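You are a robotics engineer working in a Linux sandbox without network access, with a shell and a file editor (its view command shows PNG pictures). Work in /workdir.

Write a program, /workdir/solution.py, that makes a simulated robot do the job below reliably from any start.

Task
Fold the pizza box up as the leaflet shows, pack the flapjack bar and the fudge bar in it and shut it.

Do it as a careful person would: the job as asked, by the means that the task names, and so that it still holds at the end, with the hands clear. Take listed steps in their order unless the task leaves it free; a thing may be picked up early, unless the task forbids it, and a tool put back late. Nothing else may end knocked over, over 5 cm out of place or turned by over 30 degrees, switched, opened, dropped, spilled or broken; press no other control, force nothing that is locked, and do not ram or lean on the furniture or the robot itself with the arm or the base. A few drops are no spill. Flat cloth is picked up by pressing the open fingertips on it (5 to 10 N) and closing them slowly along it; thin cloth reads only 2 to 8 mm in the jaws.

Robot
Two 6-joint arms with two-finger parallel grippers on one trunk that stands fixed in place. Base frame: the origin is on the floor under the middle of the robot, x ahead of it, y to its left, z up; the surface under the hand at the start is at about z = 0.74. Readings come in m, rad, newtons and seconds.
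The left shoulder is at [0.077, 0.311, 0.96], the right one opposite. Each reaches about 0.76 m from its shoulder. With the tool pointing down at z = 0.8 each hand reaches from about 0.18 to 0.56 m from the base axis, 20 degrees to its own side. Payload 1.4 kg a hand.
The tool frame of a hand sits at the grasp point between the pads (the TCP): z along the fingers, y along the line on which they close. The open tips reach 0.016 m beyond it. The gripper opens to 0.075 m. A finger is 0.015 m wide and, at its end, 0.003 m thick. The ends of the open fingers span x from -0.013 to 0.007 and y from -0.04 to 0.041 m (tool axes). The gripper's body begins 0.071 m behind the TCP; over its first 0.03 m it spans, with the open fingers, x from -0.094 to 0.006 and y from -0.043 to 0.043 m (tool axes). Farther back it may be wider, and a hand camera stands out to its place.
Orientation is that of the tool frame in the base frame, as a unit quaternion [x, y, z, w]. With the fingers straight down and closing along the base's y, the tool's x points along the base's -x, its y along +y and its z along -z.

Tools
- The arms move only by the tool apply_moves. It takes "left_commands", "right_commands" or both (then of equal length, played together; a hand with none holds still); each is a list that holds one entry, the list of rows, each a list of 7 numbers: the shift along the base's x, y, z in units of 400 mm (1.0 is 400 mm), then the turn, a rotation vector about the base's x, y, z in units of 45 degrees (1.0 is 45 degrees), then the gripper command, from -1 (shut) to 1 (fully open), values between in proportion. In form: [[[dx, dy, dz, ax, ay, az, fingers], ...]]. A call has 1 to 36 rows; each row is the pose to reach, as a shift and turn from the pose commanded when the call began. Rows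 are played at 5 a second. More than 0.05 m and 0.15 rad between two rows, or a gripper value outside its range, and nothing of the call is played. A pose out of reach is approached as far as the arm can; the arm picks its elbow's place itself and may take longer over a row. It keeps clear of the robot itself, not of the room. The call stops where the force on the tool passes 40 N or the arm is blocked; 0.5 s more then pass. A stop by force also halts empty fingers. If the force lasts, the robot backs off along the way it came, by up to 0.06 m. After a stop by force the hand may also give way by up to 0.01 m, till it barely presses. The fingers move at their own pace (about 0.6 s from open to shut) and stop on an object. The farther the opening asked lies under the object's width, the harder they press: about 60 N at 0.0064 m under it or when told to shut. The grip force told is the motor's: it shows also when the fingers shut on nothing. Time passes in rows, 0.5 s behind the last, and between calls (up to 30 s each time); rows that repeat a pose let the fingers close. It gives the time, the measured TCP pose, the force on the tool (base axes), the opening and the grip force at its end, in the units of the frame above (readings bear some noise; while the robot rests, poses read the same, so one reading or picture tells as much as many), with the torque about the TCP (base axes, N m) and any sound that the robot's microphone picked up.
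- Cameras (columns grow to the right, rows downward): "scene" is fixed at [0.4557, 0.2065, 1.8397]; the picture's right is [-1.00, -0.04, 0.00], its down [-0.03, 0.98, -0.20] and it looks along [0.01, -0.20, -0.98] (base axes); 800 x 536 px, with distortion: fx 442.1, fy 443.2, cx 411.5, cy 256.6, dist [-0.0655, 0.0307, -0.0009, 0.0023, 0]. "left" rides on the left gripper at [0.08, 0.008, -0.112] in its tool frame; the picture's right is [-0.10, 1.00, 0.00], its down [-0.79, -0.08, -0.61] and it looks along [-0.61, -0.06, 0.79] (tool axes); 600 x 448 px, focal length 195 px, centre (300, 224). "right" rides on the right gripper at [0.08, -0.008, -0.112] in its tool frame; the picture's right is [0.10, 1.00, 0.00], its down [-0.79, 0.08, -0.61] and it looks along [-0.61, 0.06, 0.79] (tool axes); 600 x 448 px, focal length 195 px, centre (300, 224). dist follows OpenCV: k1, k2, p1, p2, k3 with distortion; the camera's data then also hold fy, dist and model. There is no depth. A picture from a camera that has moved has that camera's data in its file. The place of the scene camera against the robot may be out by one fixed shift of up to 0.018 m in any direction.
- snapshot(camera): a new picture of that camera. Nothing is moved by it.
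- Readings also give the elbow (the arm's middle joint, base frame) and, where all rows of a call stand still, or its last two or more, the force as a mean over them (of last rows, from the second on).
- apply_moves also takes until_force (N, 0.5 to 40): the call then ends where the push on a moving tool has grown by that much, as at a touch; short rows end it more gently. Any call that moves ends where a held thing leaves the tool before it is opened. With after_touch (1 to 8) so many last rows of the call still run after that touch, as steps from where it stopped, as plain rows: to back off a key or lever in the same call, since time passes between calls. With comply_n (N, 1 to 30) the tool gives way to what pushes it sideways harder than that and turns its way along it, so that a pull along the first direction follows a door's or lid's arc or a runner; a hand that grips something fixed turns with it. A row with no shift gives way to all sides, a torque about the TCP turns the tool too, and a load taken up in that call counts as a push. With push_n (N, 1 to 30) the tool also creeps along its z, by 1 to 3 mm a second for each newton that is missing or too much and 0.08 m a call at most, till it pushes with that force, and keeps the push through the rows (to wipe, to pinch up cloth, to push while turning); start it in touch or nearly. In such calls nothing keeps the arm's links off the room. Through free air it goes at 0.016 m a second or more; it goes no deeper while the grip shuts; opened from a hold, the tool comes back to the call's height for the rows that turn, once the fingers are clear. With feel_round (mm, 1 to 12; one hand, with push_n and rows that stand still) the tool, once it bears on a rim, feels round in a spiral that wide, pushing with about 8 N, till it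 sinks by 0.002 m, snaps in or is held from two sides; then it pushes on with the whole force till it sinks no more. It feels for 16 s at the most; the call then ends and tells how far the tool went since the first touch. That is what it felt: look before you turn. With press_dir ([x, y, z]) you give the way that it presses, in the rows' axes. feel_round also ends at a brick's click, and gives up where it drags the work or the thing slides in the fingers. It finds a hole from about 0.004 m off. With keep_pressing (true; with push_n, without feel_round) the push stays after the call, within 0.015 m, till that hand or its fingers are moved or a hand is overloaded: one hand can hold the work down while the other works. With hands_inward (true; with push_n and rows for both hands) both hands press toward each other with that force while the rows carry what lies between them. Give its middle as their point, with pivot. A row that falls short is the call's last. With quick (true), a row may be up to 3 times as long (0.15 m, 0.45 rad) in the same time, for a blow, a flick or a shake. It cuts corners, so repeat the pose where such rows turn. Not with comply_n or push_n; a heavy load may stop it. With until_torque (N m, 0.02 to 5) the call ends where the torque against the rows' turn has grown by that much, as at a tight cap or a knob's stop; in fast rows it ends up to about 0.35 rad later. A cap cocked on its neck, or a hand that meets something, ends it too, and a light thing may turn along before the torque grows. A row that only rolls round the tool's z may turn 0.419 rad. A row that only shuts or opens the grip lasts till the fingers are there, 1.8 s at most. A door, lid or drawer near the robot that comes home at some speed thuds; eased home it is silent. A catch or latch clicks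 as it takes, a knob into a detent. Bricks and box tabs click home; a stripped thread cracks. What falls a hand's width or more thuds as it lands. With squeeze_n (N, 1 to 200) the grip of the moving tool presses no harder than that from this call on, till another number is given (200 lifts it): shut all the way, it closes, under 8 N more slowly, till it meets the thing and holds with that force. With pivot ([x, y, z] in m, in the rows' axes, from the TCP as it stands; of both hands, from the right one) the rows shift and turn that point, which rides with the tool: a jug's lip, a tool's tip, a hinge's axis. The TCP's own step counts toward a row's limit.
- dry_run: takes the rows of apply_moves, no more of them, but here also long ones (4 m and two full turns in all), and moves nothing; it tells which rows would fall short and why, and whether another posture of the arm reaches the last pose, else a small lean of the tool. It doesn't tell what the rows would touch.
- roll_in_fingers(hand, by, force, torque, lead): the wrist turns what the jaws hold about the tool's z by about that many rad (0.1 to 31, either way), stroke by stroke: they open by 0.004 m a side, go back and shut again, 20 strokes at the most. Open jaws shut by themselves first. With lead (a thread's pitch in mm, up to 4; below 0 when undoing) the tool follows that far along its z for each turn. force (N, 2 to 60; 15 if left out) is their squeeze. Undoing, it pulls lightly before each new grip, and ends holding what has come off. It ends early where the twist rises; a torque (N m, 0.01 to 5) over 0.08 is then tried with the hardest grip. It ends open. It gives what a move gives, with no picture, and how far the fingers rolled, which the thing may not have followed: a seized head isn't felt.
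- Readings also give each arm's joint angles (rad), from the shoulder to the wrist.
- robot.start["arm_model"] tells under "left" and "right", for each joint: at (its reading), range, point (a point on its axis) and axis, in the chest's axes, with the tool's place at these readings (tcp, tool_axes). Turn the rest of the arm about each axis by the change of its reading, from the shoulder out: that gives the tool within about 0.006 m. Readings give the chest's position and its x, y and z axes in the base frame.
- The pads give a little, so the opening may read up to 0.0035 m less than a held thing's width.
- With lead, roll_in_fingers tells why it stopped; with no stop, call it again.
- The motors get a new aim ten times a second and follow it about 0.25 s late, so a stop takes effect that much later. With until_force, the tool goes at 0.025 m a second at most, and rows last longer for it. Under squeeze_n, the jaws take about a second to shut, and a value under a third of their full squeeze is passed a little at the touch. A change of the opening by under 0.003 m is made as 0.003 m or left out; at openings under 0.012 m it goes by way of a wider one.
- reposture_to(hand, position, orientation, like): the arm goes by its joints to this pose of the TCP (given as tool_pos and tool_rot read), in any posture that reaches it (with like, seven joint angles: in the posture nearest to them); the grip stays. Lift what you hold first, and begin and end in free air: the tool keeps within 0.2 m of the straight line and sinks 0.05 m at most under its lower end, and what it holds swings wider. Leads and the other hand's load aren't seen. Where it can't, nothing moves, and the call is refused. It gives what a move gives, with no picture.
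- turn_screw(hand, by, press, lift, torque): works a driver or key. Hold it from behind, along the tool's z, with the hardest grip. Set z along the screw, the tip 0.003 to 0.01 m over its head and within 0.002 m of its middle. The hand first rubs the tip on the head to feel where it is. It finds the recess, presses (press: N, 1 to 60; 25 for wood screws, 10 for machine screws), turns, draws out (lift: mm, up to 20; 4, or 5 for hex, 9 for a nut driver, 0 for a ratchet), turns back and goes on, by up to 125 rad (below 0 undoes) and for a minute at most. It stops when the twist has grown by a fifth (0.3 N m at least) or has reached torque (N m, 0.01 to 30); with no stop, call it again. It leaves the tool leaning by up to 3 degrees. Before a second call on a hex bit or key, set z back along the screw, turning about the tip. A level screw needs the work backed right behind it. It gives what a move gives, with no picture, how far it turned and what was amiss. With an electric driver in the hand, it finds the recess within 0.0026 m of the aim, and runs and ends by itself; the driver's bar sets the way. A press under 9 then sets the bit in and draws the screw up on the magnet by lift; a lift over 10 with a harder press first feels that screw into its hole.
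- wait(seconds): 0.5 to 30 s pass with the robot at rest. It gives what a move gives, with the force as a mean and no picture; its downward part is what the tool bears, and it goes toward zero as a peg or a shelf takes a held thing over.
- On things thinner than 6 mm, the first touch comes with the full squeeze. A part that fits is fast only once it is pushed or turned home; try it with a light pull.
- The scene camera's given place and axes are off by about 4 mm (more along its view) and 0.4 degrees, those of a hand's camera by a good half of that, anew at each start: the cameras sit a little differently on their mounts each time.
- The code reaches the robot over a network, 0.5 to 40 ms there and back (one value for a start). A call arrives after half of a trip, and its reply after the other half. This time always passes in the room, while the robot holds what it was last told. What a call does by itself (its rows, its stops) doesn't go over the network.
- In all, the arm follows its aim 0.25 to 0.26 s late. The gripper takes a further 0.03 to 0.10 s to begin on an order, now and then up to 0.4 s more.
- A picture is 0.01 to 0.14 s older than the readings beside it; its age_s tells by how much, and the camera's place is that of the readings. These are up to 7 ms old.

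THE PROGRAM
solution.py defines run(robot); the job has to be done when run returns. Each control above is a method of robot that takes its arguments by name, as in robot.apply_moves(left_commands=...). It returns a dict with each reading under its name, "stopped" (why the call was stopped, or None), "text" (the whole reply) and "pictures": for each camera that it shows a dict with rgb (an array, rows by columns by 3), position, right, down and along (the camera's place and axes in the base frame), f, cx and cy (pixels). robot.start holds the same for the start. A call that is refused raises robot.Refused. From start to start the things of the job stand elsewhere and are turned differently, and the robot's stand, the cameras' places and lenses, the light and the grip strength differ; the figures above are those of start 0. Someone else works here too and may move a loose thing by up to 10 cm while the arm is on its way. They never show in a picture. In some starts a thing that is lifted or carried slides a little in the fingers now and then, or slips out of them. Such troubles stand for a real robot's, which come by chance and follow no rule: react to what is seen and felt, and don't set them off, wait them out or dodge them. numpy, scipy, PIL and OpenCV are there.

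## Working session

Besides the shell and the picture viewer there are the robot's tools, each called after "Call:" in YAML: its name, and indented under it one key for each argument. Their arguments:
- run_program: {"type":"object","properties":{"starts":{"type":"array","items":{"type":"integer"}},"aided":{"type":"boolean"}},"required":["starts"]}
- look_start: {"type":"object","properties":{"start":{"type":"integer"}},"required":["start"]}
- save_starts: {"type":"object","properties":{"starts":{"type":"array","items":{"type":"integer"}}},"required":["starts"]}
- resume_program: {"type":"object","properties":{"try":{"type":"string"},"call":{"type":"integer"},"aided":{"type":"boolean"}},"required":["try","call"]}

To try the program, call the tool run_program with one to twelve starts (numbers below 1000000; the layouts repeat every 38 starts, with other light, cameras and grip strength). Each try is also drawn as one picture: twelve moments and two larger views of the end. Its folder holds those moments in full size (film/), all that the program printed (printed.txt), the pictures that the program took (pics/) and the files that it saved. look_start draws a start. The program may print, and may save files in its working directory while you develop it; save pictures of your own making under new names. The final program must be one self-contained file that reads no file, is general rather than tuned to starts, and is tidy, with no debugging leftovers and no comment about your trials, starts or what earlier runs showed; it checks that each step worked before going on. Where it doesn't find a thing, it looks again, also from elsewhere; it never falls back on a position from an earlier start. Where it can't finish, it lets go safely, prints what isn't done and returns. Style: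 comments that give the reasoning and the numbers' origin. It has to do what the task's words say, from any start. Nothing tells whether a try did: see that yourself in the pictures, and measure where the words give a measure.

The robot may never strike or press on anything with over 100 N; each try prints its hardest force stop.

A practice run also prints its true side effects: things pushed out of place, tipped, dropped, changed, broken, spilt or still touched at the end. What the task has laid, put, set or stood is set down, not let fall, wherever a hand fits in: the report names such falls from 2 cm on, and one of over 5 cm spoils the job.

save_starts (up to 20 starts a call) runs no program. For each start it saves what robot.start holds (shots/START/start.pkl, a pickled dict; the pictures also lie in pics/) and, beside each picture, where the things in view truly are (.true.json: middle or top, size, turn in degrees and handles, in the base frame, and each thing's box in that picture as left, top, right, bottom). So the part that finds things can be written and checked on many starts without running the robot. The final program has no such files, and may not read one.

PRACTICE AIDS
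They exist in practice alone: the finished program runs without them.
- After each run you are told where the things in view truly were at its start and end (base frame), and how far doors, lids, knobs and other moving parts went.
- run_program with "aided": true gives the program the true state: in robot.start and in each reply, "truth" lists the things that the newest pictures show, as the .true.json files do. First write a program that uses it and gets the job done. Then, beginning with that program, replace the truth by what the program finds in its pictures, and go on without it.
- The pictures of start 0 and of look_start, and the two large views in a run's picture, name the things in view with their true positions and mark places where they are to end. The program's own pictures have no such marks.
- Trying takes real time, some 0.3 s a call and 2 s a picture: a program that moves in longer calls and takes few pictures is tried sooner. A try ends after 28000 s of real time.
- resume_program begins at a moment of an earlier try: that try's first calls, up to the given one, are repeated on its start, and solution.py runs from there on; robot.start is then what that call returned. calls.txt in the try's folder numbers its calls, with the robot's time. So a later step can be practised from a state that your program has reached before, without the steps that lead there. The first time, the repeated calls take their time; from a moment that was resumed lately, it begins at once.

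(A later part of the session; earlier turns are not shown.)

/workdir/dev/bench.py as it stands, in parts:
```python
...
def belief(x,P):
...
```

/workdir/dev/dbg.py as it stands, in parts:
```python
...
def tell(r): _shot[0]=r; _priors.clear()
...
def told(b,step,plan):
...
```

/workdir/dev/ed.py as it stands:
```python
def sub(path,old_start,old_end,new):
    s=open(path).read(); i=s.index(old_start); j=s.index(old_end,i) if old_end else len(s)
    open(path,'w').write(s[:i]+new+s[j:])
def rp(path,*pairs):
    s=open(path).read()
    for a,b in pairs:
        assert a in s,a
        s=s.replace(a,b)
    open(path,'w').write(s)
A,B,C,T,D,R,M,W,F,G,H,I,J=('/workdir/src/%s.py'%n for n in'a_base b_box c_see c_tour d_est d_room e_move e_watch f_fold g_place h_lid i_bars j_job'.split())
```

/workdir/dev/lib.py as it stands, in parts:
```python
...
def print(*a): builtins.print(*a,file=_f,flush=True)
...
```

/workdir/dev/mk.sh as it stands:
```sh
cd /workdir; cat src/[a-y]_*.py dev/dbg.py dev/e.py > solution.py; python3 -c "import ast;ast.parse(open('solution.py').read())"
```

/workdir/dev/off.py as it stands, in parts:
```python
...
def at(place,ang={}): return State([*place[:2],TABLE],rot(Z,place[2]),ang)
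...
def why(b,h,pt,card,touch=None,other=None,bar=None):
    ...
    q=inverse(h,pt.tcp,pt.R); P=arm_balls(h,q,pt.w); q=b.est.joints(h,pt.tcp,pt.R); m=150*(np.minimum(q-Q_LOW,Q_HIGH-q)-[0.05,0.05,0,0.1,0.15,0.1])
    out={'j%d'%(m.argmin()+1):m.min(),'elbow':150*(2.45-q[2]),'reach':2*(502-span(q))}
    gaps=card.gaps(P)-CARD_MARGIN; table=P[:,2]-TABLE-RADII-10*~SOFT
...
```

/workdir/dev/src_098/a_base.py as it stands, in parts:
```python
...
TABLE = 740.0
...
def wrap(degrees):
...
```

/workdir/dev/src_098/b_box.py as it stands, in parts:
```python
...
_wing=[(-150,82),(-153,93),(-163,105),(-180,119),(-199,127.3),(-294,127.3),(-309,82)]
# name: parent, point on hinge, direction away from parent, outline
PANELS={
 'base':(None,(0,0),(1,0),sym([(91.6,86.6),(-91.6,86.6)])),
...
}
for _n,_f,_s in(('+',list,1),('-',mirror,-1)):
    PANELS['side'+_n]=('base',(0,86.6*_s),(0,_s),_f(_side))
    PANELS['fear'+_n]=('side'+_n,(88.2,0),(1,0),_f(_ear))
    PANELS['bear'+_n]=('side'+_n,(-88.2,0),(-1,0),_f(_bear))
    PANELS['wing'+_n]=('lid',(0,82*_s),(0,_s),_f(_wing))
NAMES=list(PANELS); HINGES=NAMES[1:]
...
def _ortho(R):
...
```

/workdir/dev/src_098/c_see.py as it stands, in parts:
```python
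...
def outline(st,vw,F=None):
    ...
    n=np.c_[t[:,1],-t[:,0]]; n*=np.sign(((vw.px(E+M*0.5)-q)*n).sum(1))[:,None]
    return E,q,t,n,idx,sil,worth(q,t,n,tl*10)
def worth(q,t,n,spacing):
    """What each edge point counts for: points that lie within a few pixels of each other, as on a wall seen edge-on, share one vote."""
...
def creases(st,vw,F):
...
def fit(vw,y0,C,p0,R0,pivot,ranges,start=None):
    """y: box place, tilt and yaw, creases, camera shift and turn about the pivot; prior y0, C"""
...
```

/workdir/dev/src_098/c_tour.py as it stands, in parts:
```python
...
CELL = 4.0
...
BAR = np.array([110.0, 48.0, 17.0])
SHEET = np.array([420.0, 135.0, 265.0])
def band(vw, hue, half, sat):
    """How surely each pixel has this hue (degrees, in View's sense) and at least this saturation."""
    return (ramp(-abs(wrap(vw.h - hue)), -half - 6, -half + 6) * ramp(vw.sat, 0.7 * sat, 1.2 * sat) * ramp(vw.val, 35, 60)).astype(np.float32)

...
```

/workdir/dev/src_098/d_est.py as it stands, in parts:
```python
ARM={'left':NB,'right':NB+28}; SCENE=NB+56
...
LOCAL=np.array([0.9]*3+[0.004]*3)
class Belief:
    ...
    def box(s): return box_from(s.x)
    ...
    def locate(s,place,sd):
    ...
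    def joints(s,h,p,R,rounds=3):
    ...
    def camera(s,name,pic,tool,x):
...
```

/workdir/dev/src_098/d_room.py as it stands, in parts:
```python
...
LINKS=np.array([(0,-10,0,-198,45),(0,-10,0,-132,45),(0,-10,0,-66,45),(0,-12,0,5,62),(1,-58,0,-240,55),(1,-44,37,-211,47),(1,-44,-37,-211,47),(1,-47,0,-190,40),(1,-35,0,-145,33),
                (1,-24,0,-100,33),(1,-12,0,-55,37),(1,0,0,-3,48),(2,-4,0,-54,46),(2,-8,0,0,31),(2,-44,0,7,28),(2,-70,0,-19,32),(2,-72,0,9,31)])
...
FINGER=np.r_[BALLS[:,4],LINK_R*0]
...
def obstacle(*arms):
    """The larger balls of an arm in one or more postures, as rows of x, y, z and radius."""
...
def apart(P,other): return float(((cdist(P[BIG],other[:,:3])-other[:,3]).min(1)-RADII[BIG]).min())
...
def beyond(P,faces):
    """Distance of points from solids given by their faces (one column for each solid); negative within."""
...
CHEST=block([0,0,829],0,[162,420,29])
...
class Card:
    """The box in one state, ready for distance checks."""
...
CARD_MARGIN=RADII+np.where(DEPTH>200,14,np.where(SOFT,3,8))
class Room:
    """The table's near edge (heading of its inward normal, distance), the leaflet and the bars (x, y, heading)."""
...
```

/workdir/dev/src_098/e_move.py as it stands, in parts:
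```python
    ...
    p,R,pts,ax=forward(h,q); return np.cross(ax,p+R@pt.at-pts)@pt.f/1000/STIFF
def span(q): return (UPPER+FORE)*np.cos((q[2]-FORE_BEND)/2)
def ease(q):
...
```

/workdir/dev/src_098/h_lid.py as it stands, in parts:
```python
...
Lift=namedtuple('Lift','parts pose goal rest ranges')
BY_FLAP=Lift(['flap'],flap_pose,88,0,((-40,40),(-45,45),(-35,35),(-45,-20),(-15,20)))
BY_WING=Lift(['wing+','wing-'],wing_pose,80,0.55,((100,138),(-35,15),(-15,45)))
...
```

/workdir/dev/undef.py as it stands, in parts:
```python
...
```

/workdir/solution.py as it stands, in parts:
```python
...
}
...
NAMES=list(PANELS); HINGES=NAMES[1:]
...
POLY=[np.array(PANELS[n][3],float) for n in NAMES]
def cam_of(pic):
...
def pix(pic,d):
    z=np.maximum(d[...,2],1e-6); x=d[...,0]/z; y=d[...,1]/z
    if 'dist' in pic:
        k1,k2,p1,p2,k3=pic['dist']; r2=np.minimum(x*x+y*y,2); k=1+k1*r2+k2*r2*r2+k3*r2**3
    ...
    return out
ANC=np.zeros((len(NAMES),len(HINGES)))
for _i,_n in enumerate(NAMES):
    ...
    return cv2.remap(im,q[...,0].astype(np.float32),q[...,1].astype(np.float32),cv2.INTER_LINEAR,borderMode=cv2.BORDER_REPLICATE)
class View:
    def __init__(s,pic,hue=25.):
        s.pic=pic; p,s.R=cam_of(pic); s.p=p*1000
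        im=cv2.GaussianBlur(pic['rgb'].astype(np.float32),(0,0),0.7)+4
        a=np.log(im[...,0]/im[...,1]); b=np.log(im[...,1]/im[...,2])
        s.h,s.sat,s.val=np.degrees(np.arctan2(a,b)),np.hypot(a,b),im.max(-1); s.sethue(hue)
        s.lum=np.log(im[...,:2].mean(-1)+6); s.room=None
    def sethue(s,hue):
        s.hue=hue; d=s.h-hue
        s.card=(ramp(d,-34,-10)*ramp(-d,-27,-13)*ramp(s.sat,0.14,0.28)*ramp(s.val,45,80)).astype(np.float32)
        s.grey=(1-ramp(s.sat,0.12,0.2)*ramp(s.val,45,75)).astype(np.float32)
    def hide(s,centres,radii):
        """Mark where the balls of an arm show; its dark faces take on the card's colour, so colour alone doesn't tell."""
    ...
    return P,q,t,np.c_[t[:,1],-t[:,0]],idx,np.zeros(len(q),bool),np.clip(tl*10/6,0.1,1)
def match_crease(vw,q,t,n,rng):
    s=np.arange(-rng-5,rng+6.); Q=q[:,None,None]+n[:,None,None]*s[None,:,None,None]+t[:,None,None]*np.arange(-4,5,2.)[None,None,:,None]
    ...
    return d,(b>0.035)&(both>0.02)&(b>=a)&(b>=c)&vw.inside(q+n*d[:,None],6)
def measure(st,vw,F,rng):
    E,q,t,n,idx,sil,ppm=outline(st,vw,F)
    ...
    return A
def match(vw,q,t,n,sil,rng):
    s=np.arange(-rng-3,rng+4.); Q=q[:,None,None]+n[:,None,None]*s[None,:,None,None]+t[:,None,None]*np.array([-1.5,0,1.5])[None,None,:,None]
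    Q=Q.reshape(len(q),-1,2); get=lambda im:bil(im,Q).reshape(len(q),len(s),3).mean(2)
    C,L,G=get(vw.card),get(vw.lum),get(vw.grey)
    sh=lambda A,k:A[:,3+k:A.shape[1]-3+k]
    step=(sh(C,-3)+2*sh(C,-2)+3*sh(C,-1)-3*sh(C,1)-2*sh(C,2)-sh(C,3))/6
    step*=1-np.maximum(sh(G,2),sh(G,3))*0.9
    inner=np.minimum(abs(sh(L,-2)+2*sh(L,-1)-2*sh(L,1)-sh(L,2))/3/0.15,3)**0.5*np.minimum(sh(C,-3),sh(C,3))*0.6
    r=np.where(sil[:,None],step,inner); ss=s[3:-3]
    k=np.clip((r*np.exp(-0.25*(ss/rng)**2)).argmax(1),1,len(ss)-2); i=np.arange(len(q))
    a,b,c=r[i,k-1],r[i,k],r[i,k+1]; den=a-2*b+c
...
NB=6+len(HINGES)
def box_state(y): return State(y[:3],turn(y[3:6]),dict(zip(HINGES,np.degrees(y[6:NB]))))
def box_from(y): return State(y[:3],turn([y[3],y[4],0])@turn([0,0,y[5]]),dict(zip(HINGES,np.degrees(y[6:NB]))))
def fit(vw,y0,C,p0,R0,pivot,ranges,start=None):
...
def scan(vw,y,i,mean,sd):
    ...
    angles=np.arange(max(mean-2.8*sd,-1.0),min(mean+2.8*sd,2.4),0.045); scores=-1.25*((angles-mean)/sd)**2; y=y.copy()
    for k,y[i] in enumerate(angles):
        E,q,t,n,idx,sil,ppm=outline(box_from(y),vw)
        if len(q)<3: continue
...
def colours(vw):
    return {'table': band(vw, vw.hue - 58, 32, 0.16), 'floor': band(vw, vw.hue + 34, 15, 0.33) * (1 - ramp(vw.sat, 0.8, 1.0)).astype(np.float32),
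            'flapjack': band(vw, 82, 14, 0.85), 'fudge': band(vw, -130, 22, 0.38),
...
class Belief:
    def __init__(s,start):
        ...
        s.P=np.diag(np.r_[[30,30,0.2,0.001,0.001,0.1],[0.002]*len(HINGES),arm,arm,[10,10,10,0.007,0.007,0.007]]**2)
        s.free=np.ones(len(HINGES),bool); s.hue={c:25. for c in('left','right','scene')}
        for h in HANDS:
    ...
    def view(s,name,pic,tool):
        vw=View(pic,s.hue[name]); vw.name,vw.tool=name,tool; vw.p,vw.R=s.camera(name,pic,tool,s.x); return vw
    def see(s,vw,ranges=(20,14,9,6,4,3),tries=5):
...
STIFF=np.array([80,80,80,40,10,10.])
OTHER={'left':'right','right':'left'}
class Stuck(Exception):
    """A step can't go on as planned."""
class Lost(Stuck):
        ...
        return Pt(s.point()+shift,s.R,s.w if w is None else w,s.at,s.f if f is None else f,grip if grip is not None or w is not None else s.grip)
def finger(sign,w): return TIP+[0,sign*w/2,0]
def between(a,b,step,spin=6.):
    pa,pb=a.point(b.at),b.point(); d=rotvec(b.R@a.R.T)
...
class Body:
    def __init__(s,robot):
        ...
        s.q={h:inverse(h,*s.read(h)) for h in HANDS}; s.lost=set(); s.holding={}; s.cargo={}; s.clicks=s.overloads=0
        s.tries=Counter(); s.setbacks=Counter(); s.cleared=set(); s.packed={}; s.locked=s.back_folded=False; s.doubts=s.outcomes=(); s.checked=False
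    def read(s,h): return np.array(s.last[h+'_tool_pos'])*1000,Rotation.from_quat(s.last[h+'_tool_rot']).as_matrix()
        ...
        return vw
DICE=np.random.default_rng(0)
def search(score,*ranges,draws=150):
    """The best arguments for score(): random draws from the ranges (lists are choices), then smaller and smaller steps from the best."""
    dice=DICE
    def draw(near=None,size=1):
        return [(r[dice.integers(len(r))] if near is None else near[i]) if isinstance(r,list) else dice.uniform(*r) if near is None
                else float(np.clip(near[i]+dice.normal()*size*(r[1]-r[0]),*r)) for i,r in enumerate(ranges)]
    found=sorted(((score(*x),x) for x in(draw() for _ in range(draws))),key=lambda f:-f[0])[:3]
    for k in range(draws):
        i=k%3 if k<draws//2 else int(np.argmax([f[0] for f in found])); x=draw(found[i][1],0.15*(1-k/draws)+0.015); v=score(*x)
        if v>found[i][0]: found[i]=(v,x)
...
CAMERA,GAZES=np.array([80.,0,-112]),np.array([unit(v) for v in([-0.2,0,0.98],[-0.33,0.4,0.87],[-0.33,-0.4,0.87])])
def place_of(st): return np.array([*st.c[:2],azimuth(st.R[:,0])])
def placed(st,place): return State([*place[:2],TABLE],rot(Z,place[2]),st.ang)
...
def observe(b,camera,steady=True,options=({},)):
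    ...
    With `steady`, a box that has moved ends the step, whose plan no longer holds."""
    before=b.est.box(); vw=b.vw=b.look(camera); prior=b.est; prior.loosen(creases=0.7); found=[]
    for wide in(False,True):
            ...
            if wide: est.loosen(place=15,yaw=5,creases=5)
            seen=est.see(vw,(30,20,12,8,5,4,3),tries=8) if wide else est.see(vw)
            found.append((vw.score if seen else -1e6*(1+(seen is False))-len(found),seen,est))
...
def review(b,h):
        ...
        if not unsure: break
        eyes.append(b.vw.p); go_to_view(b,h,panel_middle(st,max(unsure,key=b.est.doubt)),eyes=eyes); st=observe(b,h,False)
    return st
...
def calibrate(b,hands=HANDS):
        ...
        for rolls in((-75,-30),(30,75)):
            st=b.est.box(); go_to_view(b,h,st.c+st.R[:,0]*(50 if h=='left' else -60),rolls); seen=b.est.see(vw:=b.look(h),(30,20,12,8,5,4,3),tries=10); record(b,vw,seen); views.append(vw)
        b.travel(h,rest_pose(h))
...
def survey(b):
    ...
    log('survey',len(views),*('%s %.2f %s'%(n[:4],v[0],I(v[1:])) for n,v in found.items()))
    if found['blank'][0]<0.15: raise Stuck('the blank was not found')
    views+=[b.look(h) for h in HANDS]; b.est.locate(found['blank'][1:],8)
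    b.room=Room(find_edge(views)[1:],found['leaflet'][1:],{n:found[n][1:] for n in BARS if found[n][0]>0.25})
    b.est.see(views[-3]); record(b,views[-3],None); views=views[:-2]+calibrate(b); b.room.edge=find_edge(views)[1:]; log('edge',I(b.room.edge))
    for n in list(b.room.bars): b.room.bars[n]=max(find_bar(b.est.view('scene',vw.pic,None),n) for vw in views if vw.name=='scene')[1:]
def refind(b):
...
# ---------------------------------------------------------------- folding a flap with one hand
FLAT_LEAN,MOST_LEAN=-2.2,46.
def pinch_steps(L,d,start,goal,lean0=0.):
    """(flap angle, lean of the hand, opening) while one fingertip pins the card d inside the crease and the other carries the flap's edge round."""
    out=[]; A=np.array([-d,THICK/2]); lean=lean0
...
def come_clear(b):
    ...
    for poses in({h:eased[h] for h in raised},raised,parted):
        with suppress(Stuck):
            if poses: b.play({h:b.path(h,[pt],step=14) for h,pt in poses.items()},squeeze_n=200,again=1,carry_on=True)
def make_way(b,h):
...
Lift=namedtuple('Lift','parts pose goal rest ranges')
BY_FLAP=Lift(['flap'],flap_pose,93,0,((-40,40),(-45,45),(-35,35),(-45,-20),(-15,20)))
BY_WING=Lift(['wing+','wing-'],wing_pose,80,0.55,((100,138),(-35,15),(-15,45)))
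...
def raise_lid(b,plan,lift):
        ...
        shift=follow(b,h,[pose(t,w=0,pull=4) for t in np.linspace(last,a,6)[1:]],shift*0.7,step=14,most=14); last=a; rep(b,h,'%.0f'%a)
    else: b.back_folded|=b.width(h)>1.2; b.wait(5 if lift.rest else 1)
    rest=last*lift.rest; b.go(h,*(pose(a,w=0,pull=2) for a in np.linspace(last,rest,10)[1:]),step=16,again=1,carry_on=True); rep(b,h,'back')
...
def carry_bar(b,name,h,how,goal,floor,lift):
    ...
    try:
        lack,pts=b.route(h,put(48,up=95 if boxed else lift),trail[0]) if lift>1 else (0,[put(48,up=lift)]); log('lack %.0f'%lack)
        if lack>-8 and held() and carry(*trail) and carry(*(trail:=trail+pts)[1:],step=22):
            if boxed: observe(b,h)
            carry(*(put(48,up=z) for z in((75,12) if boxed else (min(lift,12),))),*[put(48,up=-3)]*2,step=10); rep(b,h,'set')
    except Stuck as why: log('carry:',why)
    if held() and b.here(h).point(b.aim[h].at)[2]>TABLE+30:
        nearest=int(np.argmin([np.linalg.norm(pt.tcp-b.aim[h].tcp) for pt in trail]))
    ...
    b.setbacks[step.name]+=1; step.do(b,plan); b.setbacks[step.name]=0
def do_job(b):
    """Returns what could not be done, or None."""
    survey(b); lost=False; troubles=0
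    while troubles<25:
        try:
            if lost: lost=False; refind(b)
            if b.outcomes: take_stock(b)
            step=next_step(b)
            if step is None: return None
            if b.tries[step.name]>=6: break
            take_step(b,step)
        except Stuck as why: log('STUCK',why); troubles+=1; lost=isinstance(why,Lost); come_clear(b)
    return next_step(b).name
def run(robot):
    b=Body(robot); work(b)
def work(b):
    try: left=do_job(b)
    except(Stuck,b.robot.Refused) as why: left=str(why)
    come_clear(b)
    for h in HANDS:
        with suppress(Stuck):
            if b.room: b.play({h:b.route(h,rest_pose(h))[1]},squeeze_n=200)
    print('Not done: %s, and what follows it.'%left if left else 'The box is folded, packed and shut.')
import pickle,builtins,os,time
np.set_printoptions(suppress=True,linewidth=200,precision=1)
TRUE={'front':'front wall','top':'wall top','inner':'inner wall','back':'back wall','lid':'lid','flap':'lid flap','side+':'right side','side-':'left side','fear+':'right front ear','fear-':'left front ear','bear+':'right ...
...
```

```bash
cd /workdir && python3 --version && (python3 -m black --version; python3 -m pyflakes --version; python3 -m pycodestyle --version) 2>&1 | tail -3; cp -r src dev/src_098; : > dev/e.py; python3 - <<'EOF'
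exec(open('/workdir/dev/ed.py').read())
rp(H,("flap_pose,88,0,","flap_pose,93,0,"))
rp(B,("def cam_of(pic):\n    return np.array(pic['position'],float),_ortho(np.c_[pic['right'],pic['down'],pic['along']])\ndef _ortho(R):\n    U,_,V=np.linalg.svd(R); return U@V\n",
      "def cam_of(pic):\n    U,_,V=np.linalg.svd(np.c_[pic['right'],pic['down'],pic['along']]); return np.array(pic['position'],float),U@V\n"),
     ("for _n,_f,_s in(('+',list,1),('-',mirror,-1)):","for _end,_outline,_sign in(('+',list,1),('-',mirror,-1)):"),
     ("PANELS['side'+_n]=('base',(0,86.6*_s),(0,_s),_f(_side))","PANELS['side'+_end]=('base',(0,86.6*_sign),(0,_sign),_outline(_side))"),
     ("PANELS['fear'+_n]=('side'+_n,(88.2,0),(1,0),_f(_ear))","PANELS['fear'+_end]=('side'+_end,(88.2,0),(1,0),_outline(_ear))"),
     ("PANELS['bear'+_n]=('side'+_n,(-88.2,0),(-1,0),_f(_bear))","PANELS['bear'+_end]=('side'+_end,(-88.2,0),(-1,0),_outline(_bear))"),
     ("PANELS['wing'+_n]=('lid',(0,82*_s),(0,_s),_f(_wing))","PANELS['wing'+_end]=('lid',(0,82*_sign),(0,_sign),_outline(_wing))"),
     ("# name: parent, point on hinge, direction away from parent, outline\n",""))
sub(B,"ANC=np.zeros(",None,'''def hangs_on(name): return [] if name=='base' else [name]+hangs_on(PANELS[name][0])
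ANC=np.array([[hinge in hangs_on(name) for hinge in HINGES] for name in NAMES],float)
''')
sub(C,"class View:","    def hide(",'''HUE=25.
class View:
    def __init__(s,pic,name,tool):
        s.pic,s.name,s.tool=pic,name,tool; p,s.R=cam_of(pic); s.p=p*1000; s.room=None; s.count=s.miss=s.share=s.score=0
        im=cv2.GaussianBlur(pic['rgb'].astype(np.float32),(0,0),0.7)+4
        a=np.log(im[...,0]/im[...,1]); b=np.log(im[...,1]/im[...,2])
        s.h,s.sat,s.val=np.degrees(np.arctan2(a,b)),np.hypot(a,b),im.max(-1)
        s.lum=np.log(im[...,:2].mean(-1)+6); d=s.h-HUE
        s.card=(ramp(d,-34,-10)*ramp(-d,-27,-13)*ramp(s.sat,0.14,0.28)*ramp(s.val,45,80)).astype(np.float32)
        s.grey=(1-ramp(s.sat,0.12,0.2)*ramp(s.val,45,75)).astype(np.float32)
''')
sub(C,"def match_crease(","def measure(",'''def profiles(images,q,t,n,reach,along):
    steps=np.arange(-reach,reach+1.); Q=q[:,None,None]+n[:,None,None]*steps[None,:,None,None]+t[:,None,None]*np.array(along)[None,None,:,None]
    return [bil(im,Q.reshape(len(q),-1,2)).reshape(Q.shape[:3]).mean(2) for im in images]
def peak(r,k):
    i=np.arange(len(r)); a,b,c=r[i,k-1],r[i,k],r[i,k+1]; den=a-2*b+c
    return k-r.shape[1]//2+np.clip(np.where(den<-1e-6,0.5*(a-c)/np.minimum(den,-1e-6),0),-1,1),np.where((b>=a)&(b>=c),b,0)
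def match_crease(vw,q,t,n,rng):
    C,L=profiles((vw.card,vw.lum),q,t,n,rng+5,(-4,-2,0,2,4))
    def sh(A,k): return A[:,5+k:A.shape[1]-5+k]
    mid=(sh(L,-1)+2*sh(L,0)+sh(L,1))/4; a,b=(sh(L,-5)+sh(L,-4))/2-mid,(sh(L,5)+sh(L,4))/2-mid
    r=(a+b)/2*np.minimum(sh(C,-5),sh(C,5)); k=np.clip(r.argmax(1),1,2*rng-1); d,strength=peak(r,k)
    return d,(strength>0.035)&(np.minimum(a,b)[np.arange(len(q)),k]>0.02)&vw.inside(q+n*d[:,None],6)
''')
sub(C,"def match(vw","NB=6",'''def match(vw,q,t,n,sil,rng):
    C,L,G=profiles((vw.card,vw.lum,vw.grey),q,t,n,rng+3,(-1.5,0,1.5))
    def sh(A,k): return A[:,3+k:A.shape[1]-3+k]
    step=(sh(C,-3)+2*sh(C,-2)+3*sh(C,-1)-3*sh(C,1)-2*sh(C,2)-sh(C,3))/6
    step*=1-np.maximum(sh(G,2),sh(G,3))*0.9
    inner=np.minimum(abs(sh(L,-2)+2*sh(L,-1)-2*sh(L,1)-sh(L,2))/3/0.15,3)**0.5*np.minimum(sh(C,-3),sh(C,3))*0.6
    r=np.where(sil[:,None],step,inner); near=np.exp(-0.25*np.linspace(-1,1,2*rng+1)**2)
    d,strength=peak(r,np.clip((r*near).argmax(1),1,2*rng-1))
    return d,(strength>np.where(sil,0.4,0.35))&vw.inside(q+n*d[:,None],4)
''')
rp(C,("def box_state(y): return State(y[:3],turn(y[3:6]),dict(zip(HINGES,np.degrees(y[6:NB]))))\n",""),
     ("    for k,y[i] in enumerate(angles):\n        E,q","    for k,angle in enumerate(angles):\n        y[i]=angle; E,q"))
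rp(T,("vw.hue - 58","HUE - 58"),("vw.hue + 34","HUE + 34"))
rp(D,("; s.hue={c:25. for c in('left','right','scene')}",""),("vw=View(pic,s.hue[name]); vw.name,vw.tool=name,tool;","vw=View(pic,name,tool);"))
rp(M,("def finger(sign,w): return TIP+[0,sign*w/2,0]\n",""),("s.doubts=s.outcomes=(); s.checked=False","s.doubts=s.outcomes=(); s.checked=False; s.err=s.eye=None"),
     ("DICE=np.random.default_rng(0)\n",""),("OTHER={'left':'right','right':'left'}\n","OTHER={'left':'right','right':'left'}\nDICE=np.random.default_rng(0)\n"))
sub(M,"    dice=DICE\n","    found=sorted(",'''    def draw(): return [r[DICE.integers(len(r))] if isinstance(r,list) else DICE.uniform(*r) for r in ranges]
    def vary(near,size): return [x if isinstance(r,list) else float(np.clip(x+DICE.normal()*size*(r[1]-r[0]),*r)) for x,r in zip(near,ranges)]
''')
rp(M,("x=draw(found[i][1],","x=vary(found[i][1],"))
rp(W,("vw=b.vw=b.look(camera);","vw=b.look(camera); b.eye=vw.p;"),("eyes.append(b.vw.p)","eyes.append(b.eye)"),
     ("seen=b.est.see(vw:=b.look(h),(30,20,12,8,5,4,3),tries=10); record(b,vw,seen); views.append(vw)","views.append(b.look(h)); b.est.see(views[-1],WIDE,tries=10); record(b,views[-1],None)"),
     ("est.see(vw,(30,20,12,8,5,4,3),tries=8)","est.see(vw,WIDE,tries=8)"),("def place_of(","WIDE=(30,20,12,8,5,4,3)\ndef place_of("),
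     ("    if found['blank'][0]<0.15: raise Stuck('the blank was not found')\n    views+=[b.look(h) for h in HANDS]; b.est","    views+=[b.look(h) for h in HANDS]\n    if found['blank'][0]<0.15: found['blank']=max(map(finders['blank'][1],views[-2:]))\n    if found['blank'][0]<0.15: raise Stuck('the blank was not found')\n    b.est"))
rp(I,("    try:\n        lack,pts=b.route(h,put(48,up=95","    with suppress(Stuck):\n        lack,pts=b.route(h,put(48,up=95"),("    except Stuck as why: log('carry:',why)\n",""),
     ("        if lack>-8 and held() and carry(*trail) and carry(*(trail:=trail+pts)[1:],step=22):","        lifted=lack>-8 and held() and carry(*trail); trail+=pts if lifted else []\n        if lifted and carry(*pts,step=22):"))
rp(F,("LOW=10\n",""),("FLAT_LEAN,MOST_LEAN=-2.2,46.\n","FLAT_LEAN,MOST_LEAN=-2.2,46.\nLOW=10\n"))
sub(J,"def do_job(b):",None,'''def do_job(b):
    survey(b); lost=False; troubles=0
    while troubles<25:
        try:
            if lost: lost=False; refind(b)
            if b.outcomes: take_stock(b)
            step=next_step(b)
            if step is None or b.tries[step.name]>=6: break
            take_step(b,step)
        except(Stuck,b.robot.Refused) as why: log('STUCK',why); troubles+=1; lost=isinstance(why,Lost); come_clear(b)
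    return next_step(b)
def stand_back(b):
    come_clear(b)
    for h in HANDS:
        with suppress(Stuck):
            if b.room: b.play({h:b.route(h,rest_pose(h))[1]},squeeze_n=200)
def run(robot):
    b=Body(robot); work(b)
def work(b):
    try:
        step=do_job(b); news=f'Not done: "{step.name}" and the steps after it.' if step else 'The box is folded, packed and shut.'
    except(Stuck,b.robot.Refused,np.linalg.LinAlgError) as why: news=f'The job is not done: {why}.'
    stand_back(b); print(news)
    if b.tries['raise the lid'] and not b.back_folded: print('Out of order: the back wall went up only after the wings had been folded.')
''')
rp(H,("else: b.back_folded|=b.width(h)>1.2; b.wait","else: b.back_folded|=lift is BY_FLAP and b.width(h)>1.2; b.wait"))
EOF
sh dev/mk.sh; python3 dev/undef.py solution.py
cat > dev/t58.py <<'EOF'
import pickle,glob,sys,numpy as np,cv2
def env(d):
    g={'log':lambda *a:None}; exec(''.join(open(f).read() for f in sorted(glob.glob(d+'/[a-y]_*.py'))),g); return g
old,new=env('dev/src_098'),env('src')
for f in sorted(glob.glob('runs/096_start47/v0[0-9]5.pkl')):
    name,pic,tool,pri,_=pickle.load(open(f,'rb')); pic['rgb']=cv2.imdecode(pic['rgb'],1); out=[]
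    for g in(old,new):
        e=g['Belief'].__new__(g['Belief']); e.x,e.P=pri[0][0].copy(),pri[0][1].astype(float); e.P+=np.eye(len(e.x))*1e-9; e.hue={name:25.}; vw=e.view(name,pic,tool); out.append((e.see(vw),e.x,vw.score))
    print(out[0][0],out[1][0],abs(out[0][1]-out[1][1]).max(),out[0][2]-out[1][2])
print((old['ANC']==new['ANC']).all())
EOF
python3 dev/t58.py
```

```text
Python 3.13.15
python3.13: No module named black
python3.13: No module named pyflakes
python3.13: No module named pycodestyle
unused ['I1', 'box_state', 'finger', 'only', 'run']
True True 0.0 0.0
True True 0.0 0.0
True True 0.0 0.0
True True 0.0 0.0
True True 0.0 0.0
True True 0.0 0.0
True True 0.0 0.0
True True 0.0 0.0
True True 0.0 0.0
True True 0.0 0.0
TrueTraceback (most recent call last):
  File "<stdin>", line 11, in <module>
  File "<string>", line 2, in sub
ValueError: substring not found
```

```bash
cd /workdir && grep -l "^ANC=" src/*.py; head -c 200 src/c_see.py; grep -n "flap_pose,9\|_outline(_side)" src/*.py | cut -c1-80
```

```text
src/c_see.py
ANC=np.zeros((len(NAMES),len(HINGES)))
for _i,_n in enumerate(NAMES):
    while PANELS[_n][0]: ANC[_i,HINGES.index(_n)]=1; _n=PANELS[_n][0]
def bil(im,q):
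    return cv2.remap(im,q[...,0].astype(np.flsrc/b_box.py:18:    PANELS['side'+_end]=('base',(0,86.6*_sign),(0,_sign),_outlin
src/h_lid.py:33:BY_FLAP=Lift(['flap'],flap_pose,93,0,((-40,40),(-45,45),(-35,35)
```

```bash
cd /workdir && cat > dev/p1.py <<'EOF'
exec(open('/workdir/dev/ed.py').read())
sub(C,"ANC=np.zeros(","def bil(",'''def hangs_on(name): return [] if name=='base' else [name]+hangs_on(PANELS[name][0])
ANC=np.array([[hinge in hangs_on(name) for hinge in HINGES] for name in NAMES],float)
''')
sub(C,"class View:","    def hide(",'''HUE=25.
class View:
    def __init__(s,pic,name,tool):
        s.pic,s.name,s.tool=pic,name,tool; p,s.R=cam_of(pic); s.p=p*1000; s.room=None; s.count=s.miss=s.share=s.score=0
        im=cv2.GaussianBlur(pic['rgb'].astype(np.float32),(0,0),0.7)+4
        a=np.log(im[...,0]/im[...,1]); b=np.log(im[...,1]/im[...,2])
        s.h,s.sat,s.val=np.degrees(np.arctan2(a,b)),np.hypot(a,b),im.max(-1)
        s.lum=np.log(im[...,:2].mean(-1)+6); d=s.h-HUE
        s.card=(ramp(d,-34,-10)*ramp(-d,-27,-13)*ramp(s.sat,0.14,0.28)*ramp(s.val,45,80)).astype(np.float32)
        s.grey=(1-ramp(s.sat,0.12,0.2)*ramp(s.val,45,75)).astype(np.float32)
''')
sub(C,"def match_crease(","def measure(",'''def profiles(images,q,t,n,reach,along):
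    steps=np.arange(-reach,reach+1.); Q=q[:,None,None]+n[:,None,None]*steps[None,:,None,None]+t[:,None,None]*np.array(along)[None,None,:,None]
    return [bil(im,Q.reshape(len(q),-1,2)).reshape(Q.shape[:3]).mean(2) for im in images]
def peak(r,k):
    i=np.arange(len(r)); a,b,c=r[i,k-1],r[i,k],r[i,k+1]; den=a-2*b+c
    return k-r.shape[1]//2+np.clip(np.where(den<-1e-6,0.5*(a-c)/np.minimum(den,-1e-6),0),-1,1),np.where((b>=a)&(b>=c),b,0)
def match_crease(vw,q,t,n,rng):
    C,L=profiles((vw.card,vw.lum),q,t,n,rng+5,(-4,-2,0,2,4))
    def sh(A,k): return A[:,5+k:A.shape[1]-5+k]
    mid=(sh(L,-1)+2*sh(L,0)+sh(L,1))/4; a,b=(sh(L,-5)+sh(L,-4))/2-mid,(sh(L,5)+sh(L,4))/2-mid
    r=(a+b)/2*np.minimum(sh(C,-5),sh(C,5)); k=np.clip(r.argmax(1),1,2*rng-1); d,strength=peak(r,k)
    return d,(strength>0.035)&(np.minimum(a,b)[np.arange(len(q)),k]>0.02)&vw.inside(q+n*d[:,None],6)
''')
sub(C,"def match(vw","NB=6",'''def match(vw,q,t,n,sil,rng):
    C,L,G=profiles((vw.card,vw.lum,vw.grey),q,t,n,rng+3,(-1.5,0,1.5))
    def sh(A,k): return A[:,3+k:A.shape[1]-3+k]
    step=(sh(C,-3)+2*sh(C,-2)+3*sh(C,-1)-3*sh(C,1)-2*sh(C,2)-sh(C,3))/6
    step*=1-np.maximum(sh(G,2),sh(G,3))*0.9
    inner=np.minimum(abs(sh(L,-2)+2*sh(L,-1)-2*sh(L,1)-sh(L,2))/3/0.15,3)**0.5*np.minimum(sh(C,-3),sh(C,3))*0.6
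    r=np.where(sil[:,None],step,inner); near=np.exp(-0.25*np.linspace(-1,1,2*rng+1)**2)
    d,strength=peak(r,np.clip((r*near).argmax(1),1,2*rng-1))
    return d,(strength>np.where(sil,0.4,0.35))&vw.inside(q+n*d[:,None],4)
''')
rp(C,("def box_state(y): return State(y[:3],turn(y[3:6]),dict(zip(HINGES,np.degrees(y[6:NB]))))\n",""),
     ("    for k,y[i] in enumerate(angles):\n        E,q","    for k,angle in enumerate(angles):\n        y[i]=angle; E,q"))
rp(T,("vw.hue - 58","HUE - 58"),("vw.hue + 34","HUE + 34"))
rp(D,("; s.hue={c:25. for c in('left','right','scene')}",""),("vw=View(pic,s.hue[name]); vw.name,vw.tool=name,tool;","vw=View(pic,name,tool);"))
rp(M,("def finger(sign,w): return TIP+[0,sign*w/2,0]\n",""),("s.doubts=s.outcomes=(); s.checked=False","s.doubts=s.outcomes=(); s.checked=False; s.err=s.eye=None"),
     ("DICE=np.random.default_rng(0)\n",""),("OTHER={'left':'right','right':'left'}\n","OTHER={'left':'right','right':'left'}\nDICE=np.random.default_rng(0)\n"))
sub(M,"    dice=DICE\n","    found=sorted(",'''    def draw(): return [r[DICE.integers(len(r))] if isinstance(r,list) else DICE.uniform(*r) for r in ranges]
    def vary(near,size): return [x if isinstance(r,list) else float(np.clip(x+DICE.normal()*size*(r[1]-r[0]),*r)) for x,r in zip(near,ranges)]
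''')
rp(M,("x=draw(found[i][1],","x=vary(found[i][1],"))
rp(W,("vw=b.vw=b.look(camera);","vw=b.look(camera); b.eye=vw.p;"),("eyes.append(b.vw.p)","eyes.append(b.eye)"),
     ("seen=b.est.see(vw:=b.look(h),(30,20,12,8,5,4,3),tries=10); record(b,vw,seen); views.append(vw)","views.append(b.look(h)); b.est.see(views[-1],WIDE,tries=10); record(b,views[-1],None)"),
     ("est.see(vw,(30,20,12,8,5,4,3),tries=8)","est.see(vw,WIDE,tries=8)"),("def place_of(","WIDE=(30,20,12,8,5,4,3)\ndef place_of("),
     ("    if found['blank'][0]<0.15: raise Stuck('the blank was not found')\n    views+=[b.look(h) for h in HANDS]; b.est","    views+=[b.look(h) for h in HANDS]\n    if found['blank'][0]<0.15: found['blank']=max(map(finders['blank'][1],views[-2:]))\n    if found['blank'][0]<0.15: raise Stuck('the blank was not found')\n    b.est"))
rp(I,("    try:\n        lack,pts=b.route(h,put(48,up=95","    with suppress(Stuck):\n        lack,pts=b.route(h,put(48,up=95"),("    except Stuck as why: log('carry:',why)\n",""),
     ("        if lack>-8 and held() and carry(*trail) and carry(*(trail:=trail+pts)[1:],step=22):","        lifted=lack>-8 and held() and carry(*trail); trail+=pts if lifted else []\n        if lifted and carry(*pts,step=22):"))
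rp(F,("LOW=10\n",""),("FLAT_LEAN,MOST_LEAN=-2.2,46.\n","FLAT_LEAN,MOST_LEAN=-2.2,46.\nLOW=10\n"))
sub(J,"def do_job(b):",None,'''def do_job(b):
    survey(b); lost=False; troubles=0
    while troubles<25:
        try:
            if lost: lost=False; refind(b)
            if b.outcomes: take_stock(b)
            step=next_step(b)
            if step is None or b.tries[step.name]>=6: break
            take_step(b,step)
        except(Stuck,b.robot.Refused) as why: log('STUCK',why); troubles+=1; lost=isinstance(why,Lost); come_clear(b)
    return next_step(b)
def stand_back(b):
    come_clear(b)
    for h in HANDS:
        with suppress(Stuck):
            if b.room: b.play({h:b.route(h,rest_pose(h))[1]},squeeze_n=200)
def run(robot):
    b=Body(robot); work(b)
def work(b):
    try:
        step=do_job(b); news=f'Not done: "{step.name}" and the steps after it.' if step else 'The box is folded, packed and shut.'
    except(Stuck,b.robot.Refused,np.linalg.LinAlgError) as why: news=f'The job is not done: {why}.'
    stand_back(b); print(news)
    if b.tries['raise the lid'] and not b.back_folded: print('Out of order: the back wall went up only after the wings had been folded.')
''')
rp(H,("else: b.back_folded|=b.width(h)>1.2; b.wait","else: b.back_folded|=lift is BY_FLAP and b.width(h)>1.2; b.wait"))
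EOF
python3 dev/p1.py && sh dev/mk.sh && python3 dev/undef.py solution.py && python3 dev/t58.py
```

```text
unused ['I1', 'name', 'only', 'run']
True True 0.0 0.0
True True 0.0 0.0
True True 0.0 0.0
True True 0.0 0.0
True True 0.0 0.0
True True 0.0 0.0
True True 0.0 0.0
True True 0.0 0.0
True True 0.0 0.0
True True 0.0 0.0
True
```

```bash
cd /workdir && python3 - <<'EOF'
exec(open('/workdir/dev/ed.py').read())
rp(C,("s.h,s.sat,s.val=","s.hue,s.sat,s.val="),("d=s.h-HUE","d=s.hue-HUE"),("sil,worth(q,t,n,tl*10)","sil,votes(q,t,n,tl*10)"),("def worth(q,t,n,spacing)","def votes(q,t,n,spacing)"))
rp(T,("wrap(vw.h - hue)","wrap(vw.hue - hue)"))
rp(M,("def span(q)","def stretch(q)"),("502-span(q)","502-stretch(q)"))
EOF
sed -i 's/502-span(q)/502-stretch(q)/' dev/off.py
cat > dev/notes1.txt <<'EOF'
== module
Fold the pizza box as its leaflet shows, pack the flapjack bar and the fudge bar in it, and shut it.
|
The box is modelled as flat panels on hinges. Every picture is fitted with that model, which gives the box's place and the angle of each crease, and also the errors of the arms and cameras. next_step() reads from this belief what is still to be done, so a fold that has sprung back or a thing that has been moved is dealt with like any other state. Each step is planned afresh for both arms, and the box is slid elsewhere when they lack room.
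|
Units: mm, N and seconds; degrees for creases and headings, radians for joints. The box's own axes are u toward its front wall, v to the left of that, and z up. Short names: p a point, R a rotation whose columns are axes, P an array of points, q joint angles (in the picture code: pixels).
|
The planners return a worth, which is the least clearance in mm of the poses they need, beyond a margin for errors, less small penalties that favour upright hands and grips in the middle. Above 6 a plan is comfortable; below -15 it is impossible, and the rest of it isn't looked at.
@ X,Y,Z= || ## geometry
@ TABLE= || The height of the surface under the hands, from the robot's description.
@ TIP= || The outer corner of the fingertips in the tool's axes, 16 mm beyond the TCP, and the full opening.
@ THICK= || ## the blank || All lengths of the card are those of this blank, from crease to crease, with the middle of its floor as origin.
@ PANELS={ || Each panel: its parent, a point of its crease, the direction away from the parent, and its outline when flat. 'top' is the narrow strip between the front wall and the inner wall, 'flap' the tongue of the lid.
@ for_end, || The panels that come in pairs, at +v and -v: side walls, their front ears and back ears, and the lid's wings.
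@ ANC= || ## seeing the box || Which creases move which panel.
@ HUE= || The hue of brown card in View's sense. The other colours are told by their distance from it.
@ NB= || The box's share of the belief: place (3), tilt and yaw (3), and the creases.
@ CELL= || Things are looked for in a map of the table with cells of this size, over all that the arms can get near.
@ BAR= || Length, width and height of a bar.
@ SHEET= || The leaflet is an A3 sheet on a stand: its width, how far it leans back, and its height.
@ ARM= || ## the belief || Where each arm's 28 errors and the scene camera's 6 begin in the belief. An arm's are: joint zeros (6), its camera's shift and turn (6), its shoulder's shift and turn (6), sag under weight (4), and a part that changes with every move (6).
@ LOCAL= || The spread of that changing part: the play of the joints, in mm and rad at the tool.
@ LINKS= || The arm as balls. Each: its link (upper arm, forearm, wrist), its offsets across the link, to its side and along it from the far joint, and its radius.
@ FINGER= || For each ball: which finger it rides on (0 for none), and how far it lies behind the fingertips.
@ CHEST= || The beam that carries both shoulders.
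@ CARD_MARGIN= || The estimate is good to some 3 mm at the fingertips, and worse up the arm, where angles count.
@ FRICTION= || ## moving the arms || The angle by which each joint stops short of its aim (a first guess, refined on the way), and its stiffness in N m/rad.
@ MOST_LAG= || How far (rad) the shoulder's aim may lie beyond the joint before the robot takes the arm for blocked.
@ SHORT= || How a reply tells of a row that fell short.
@ CAMERA,GAZES= || The hand's camera in the tool's axes, and the directions in which its view passes over and beside the fingers.
@ WIDE= || The reach in pixels of each round of a fit that may begin far off.
@ KEEP,GIVE= || ## creases || Card springs back: a crease gives 12 degrees without a trace, and keeps about 65 % of what goes beyond. So every wall is folded well past the angle at which it is to stay.
@ FLAPS= || For each flap: the crease it turns about, its length, and where along the crease the fingers may go.
@ FLAT_LEAN, || At the first lean the outer fingertip is on the table and the inner one on the card (2.6 mm over a 68 mm gap). At the second, the hand's body is about to meet the card.
@ LOW= || Below this angle no finger gets under a flap, and it has to be caught by its edge.
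@ RIM= || A patch to press on: range of u, range of v, height. This one is the top of the rolled front wall.
@ EAR_ARM= || The ears are 60 mm long; they are pushed at three quarters of that.
@ OVER= || For each total angle of the front's creases: the inner fingertip's place (out, up), the opening, and the force (out, up).
@ ROLLED= || The angles once the tabs are in their slots, and the ranges of (front, top, inner) in which an unlocked front may be left.
@ PLACES= || The places (x, y, heading) that are considered: the ground that both arms reach.
@ FOR_TRAY, || The tray is best worked on between the arms. The lid reaches 360 mm further, so for the later steps it is the flap, the wings or the hinge that have to lie in good reach.
@ FLOOR= || The patch of the floor on which the holding hand is clear of the ears and the front wall.
@ BY_FLAP= || By the flap the lid is overdrawn by 3 degrees, as its own crease gives a little. The flap's pose takes: place along it, pitch, pivot, and first and last lean.
@ BY_WING= || The wing's pose takes: distance from the lid's crease, and first and last lean. The lid is let back to where it rests, some 25 degrees up, which leaves room for the fingers behind it and for the bars above it.
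@ TUCK_RISE= || With the lid this far above level, the flap's edge swings clear over the front wall.
@ AJAR= || The states in which a lid that didn't stay shut may be found: half open, nearly shut, fallen back, and fallen back with its own crease folded.
@ LID_STATES= || The angles (back, lid, flap) that are told apart at the end; the first is the shut box.
@ BALANCED= || A bar that is taken within this distance of its middle doesn't swing in the light grip.
@ Step= || plan(body, box, draws) gives (worth, ...) and do(body, plan) carries it out. A plan worth less than `good` asks for a better place, and `unease` ranks the places.
== rot
Rotation matrix of a turn about a unit axis.
== cross
The cross product of two single vectors, many times faster than numpy's.
== ramp
A smooth step from 0 at a to 1 at b.
== shoulder
The foot of the first joint's axis, at the height of the second.
== forward s=sign
== inverse s=sign w=wrist
== sym
An outline from its half at +v.
== frames ang=angles par=parent n=name
The pose (axes, origin) of each panel in the box's frame. A panel's own coordinates are those of the flat blank.
== _samples n=name s=share
Points along all edges of the blank, as rows of panel, u, v and the edge's direction.
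== cam_of
A picture's camera place in m, and its axes, made exactly orthogonal.
== pix
The pixels of directions given in the camera's axes, with the lens's distortion.
== hits o=origin D=rays n=name ins=inside
For each panel, the multiple of each ray at which it meets that panel; infinite for a miss.
== bil
The image's values between its pixels.
== View
A picture with its camera's pose, and how surely each pixel shows card, or the grey and black of an arm.
== View.__init__ a=red b=green d=off
@ a=np.log( || Ratios of the channels don't change with shading, so hue and saturation are taken from their logarithms.
== State
The box: the middle of its floor, its axes, and the angle of each crease.
== outline
The points of the card's edges that show in this view: place, pixel, direction and outward normal in the picture, panel, whether the background is not card, and vote.
@ H=hits( || Leave out what another panel hides.
@ gap= || An edge shows against the table, or against card that is shaded differently: turned by 25 degrees or more, or well behind it.
== _ridges s=share n=end
Points along the scores and slits of the blank, and for each the creases that must be flat for it to show as a dark line.
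== creases
Like outline(), for the dark lines of flat creases. They are a pixel wide only from near, and not at a slant.
== profiles
Each image's values across the edges, out to `reach` pixels either side, averaged over a few pixels along them.
== peak r=response
The offset of each response's peak near index k, refined by a parabola, and its height (0 if there is none).
== match_crease sh=shifted C=card L=light r=response
How far each dark line lies from where it was expected, and whether it was found: at least 3.5 % darker than the card on both sides.
== measure A=found
The edge points of the model, each with the offset at which it shows in the picture. Lines are too alike for a wide search.
== match sh=shifted C=card L=light G=grey r=response
How far each edge lies from where it was expected, and whether it was found. The outline is a step from card to other colours, unless an arm makes it; an inner edge is a step in brightness.
== box_from
The box that the first NB numbers of a belief stand for.
== fit g=slope J=J w=weight ww=robust ax=axes pv=pivots C=cov
Fit the model to a picture by robust Gauss-Newton rounds, each with a smaller reach. y holds the box and the camera's shift and turn about the pivot; y0 and cov are its prior. Returns y and its covariance, and notes in the view how well they fit.
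@ w=np.where(sil || An edge is good to 1.5 pixels plus 0.7 mm. Neighbours share their errors, so each counts for less than half, and inner edges, which shadows mimic, for a quarter of that.
== scan w=likely
== colours
The masks of the green table, the wooden floor, the two wrappers, and white paper.
== from_above
The image as a map of the level plane at height z.
== stencil
The outlines, turned by yaw, as a kernel for the map.
== best_place s=scores
The best (score, x, y, yaw) of a map of scores for each yaw.
== find_box
@ far= || Wood of the card's colour may show elsewhere, so distance from the expected place counts a little.
== find_edge s=scores
== find_leaflet
== arm_pose e=errors ax=axes pts=points
The shift and the turn by which a hand with these errors truly lies off the pose that its motors tell.
== Belief
An extended Kalman filter over the box, the errors of both arms and those of the cameras. The joints sag by degrees and the cameras sit askew, so the box itself serves as the calibration target.
== Belief.__init__
@ arm=np.r_ || The spreads follow the robot's description: 2 to 6 degrees at the wrist, some mm at the shoulder, 18 mm at most for the scene camera. The card lies flat on the table at first.
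@ forhinHANDS || Under its weight the arm sags forward, most of all at the wrist; in all, the fingertips stay within some mm of their reading.
== Belief.jac f=function
A function of the belief, and its derivatives by the given columns.
== Belief.update f=function
== Belief.locate
Take the box to be at this place (x, y, heading), give or take sd mm.
== Belief.expect
Take a crease to be at this angle, give or take sd degrees.
== Belief.fix
These creases are locked and won't change again.
== Belief.moved
A move replaces part of the arm's changing error by a new, unknown one.
== Belief.true
The true pose of a hand whose motors tell this one.
== Belief.joints
The motor angles that truly bring the hand to this pose.
== Belief.camera
The true place and axes of the camera that took a picture, under the belief x.
== Belief.see f=measured
@ unsure= || A crease that is known to no better than 3.5 degrees is beyond the reach of a local fit, and is scanned.
@ ifvw.share<0.72 || If less than about three quarters of the outline were found, the fit may have caught on wrong edges; begin again from other guesses.
@ ifvw.count<14 || Half of the outline, and a dozen points or so, are the least that fix a pose.
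== _hand_balls s=side
The gripper as balls (x, y, z, radius, finger) in the tool's axes: the tapering fingers, their carriages, the body, the wrist and the camera on its bracket.
== arm_balls ax=axes pts=points
The centres of all balls of an arm.
== apart
The gap between an arm's balls and an obstacle.
== _edges
The outline of each panel as lines (normal, offset), padded to one length.
== Card.gaps
The distance of each point from each panel.
== Room.on_table
How far points lie beyond the table's near edge.
== Room.spare
@ returnfloat(min( || The leaflet's place is the least certain, and it is easily knocked over; it gets the widest berth.
== Pt
A way point: the point `at` of the tool lies at p, with tool axes R and this opening. `force` is what the tool is to put on things, and `grip` the opening asked for, which squeezes if it is the smaller.
== Pt.but
The same pose, shifted, or with another opening or force.
== between a=start b=end
The poses that lead straight on to `end`, at most `step` mm, `spin` degrees and 6 N apart.
== rest_pose
A hand drawn in before its shoulder, above all the work and out of the scene camera's way.
== pressing ax=axes pts=points
== stretch
The distance from shoulder to wrist.
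== Body
The robot, with all that is known of it, of the room and of the job's progress. Poses are true ones; row() turns them into what the motors must be told.
== Body.__init__
@ s.cmd= || The pose last sent to each hand, and the true pose that it was meant to reach.
@ s.lead= || For each joint: the way it last moved, and its offset and friction as learned so far.
@ s.lost= || The hands whose commanded pose is unknown, that hold the box down, and that carry a bar.
@ s.tries= || How often each step was begun, and how often in a row it was broken off.
@ s.doubts= || Other states that the box may be in, and the states that the step under way may leave it in.
@ s.err= || What the last follow() fell short by, and where the last picture of the box was taken from.
== Body.read
A hand's pose as its motors tell it.
== Body.here
A hand's true pose now.
== Body.spare
The room that a pose has: the least of its clearance, of the ease of its joints, and of the force that the arm has left.
== Body.clearance
The clearance of an arm as it truly stands, and as the robot's own check sees it.
== Body.row
The pose to send for a way point: corrected for the arm's errors, ahead by the joints' friction, and beyond it by what gives the force.
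== Body.play k=k
Move one or both hands through lists of poses; False if the robot stopped on the way. After a stop by force it goes on up to `again` times; with `carry_on` also after a reported slip, which a flap that is let go looks like. `free` says that nothing was touched, so that the error at the end teaches the joints' friction.
@ out=[] || Fill one call: 36 rows at most, each under 0.05 m and 0.15 rad, and less than half a turn in all.
@ short= || A row that falls short ends the call, and the robot's commanded pose is then that much behind ours.
== Body.note
Count the clicks of tabs and the stops by force that the last reply tells of.
== Body.go
Move a hand in straight lines through these poses.
== Body.travel
Move a hand through free air, sending the other one home first if that is in the way and holds nothing.
== Body.look
A new picture, with the arms and what they carry masked.
== search
== go_to_view
@ defscore( || From 220 mm the whole tray is in the picture, and a pixel is about a mm.
== survey n=name
@ finders= || Each thing, with a score that only a full view of it reaches.
@ b.est.locate((400 || The search is centred on the ground that both arms reach.
@ forninlist(b.room.bars) || Now that the scene camera's own error is known, the bars are placed again.
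EOF
```

```text
(no output)
```

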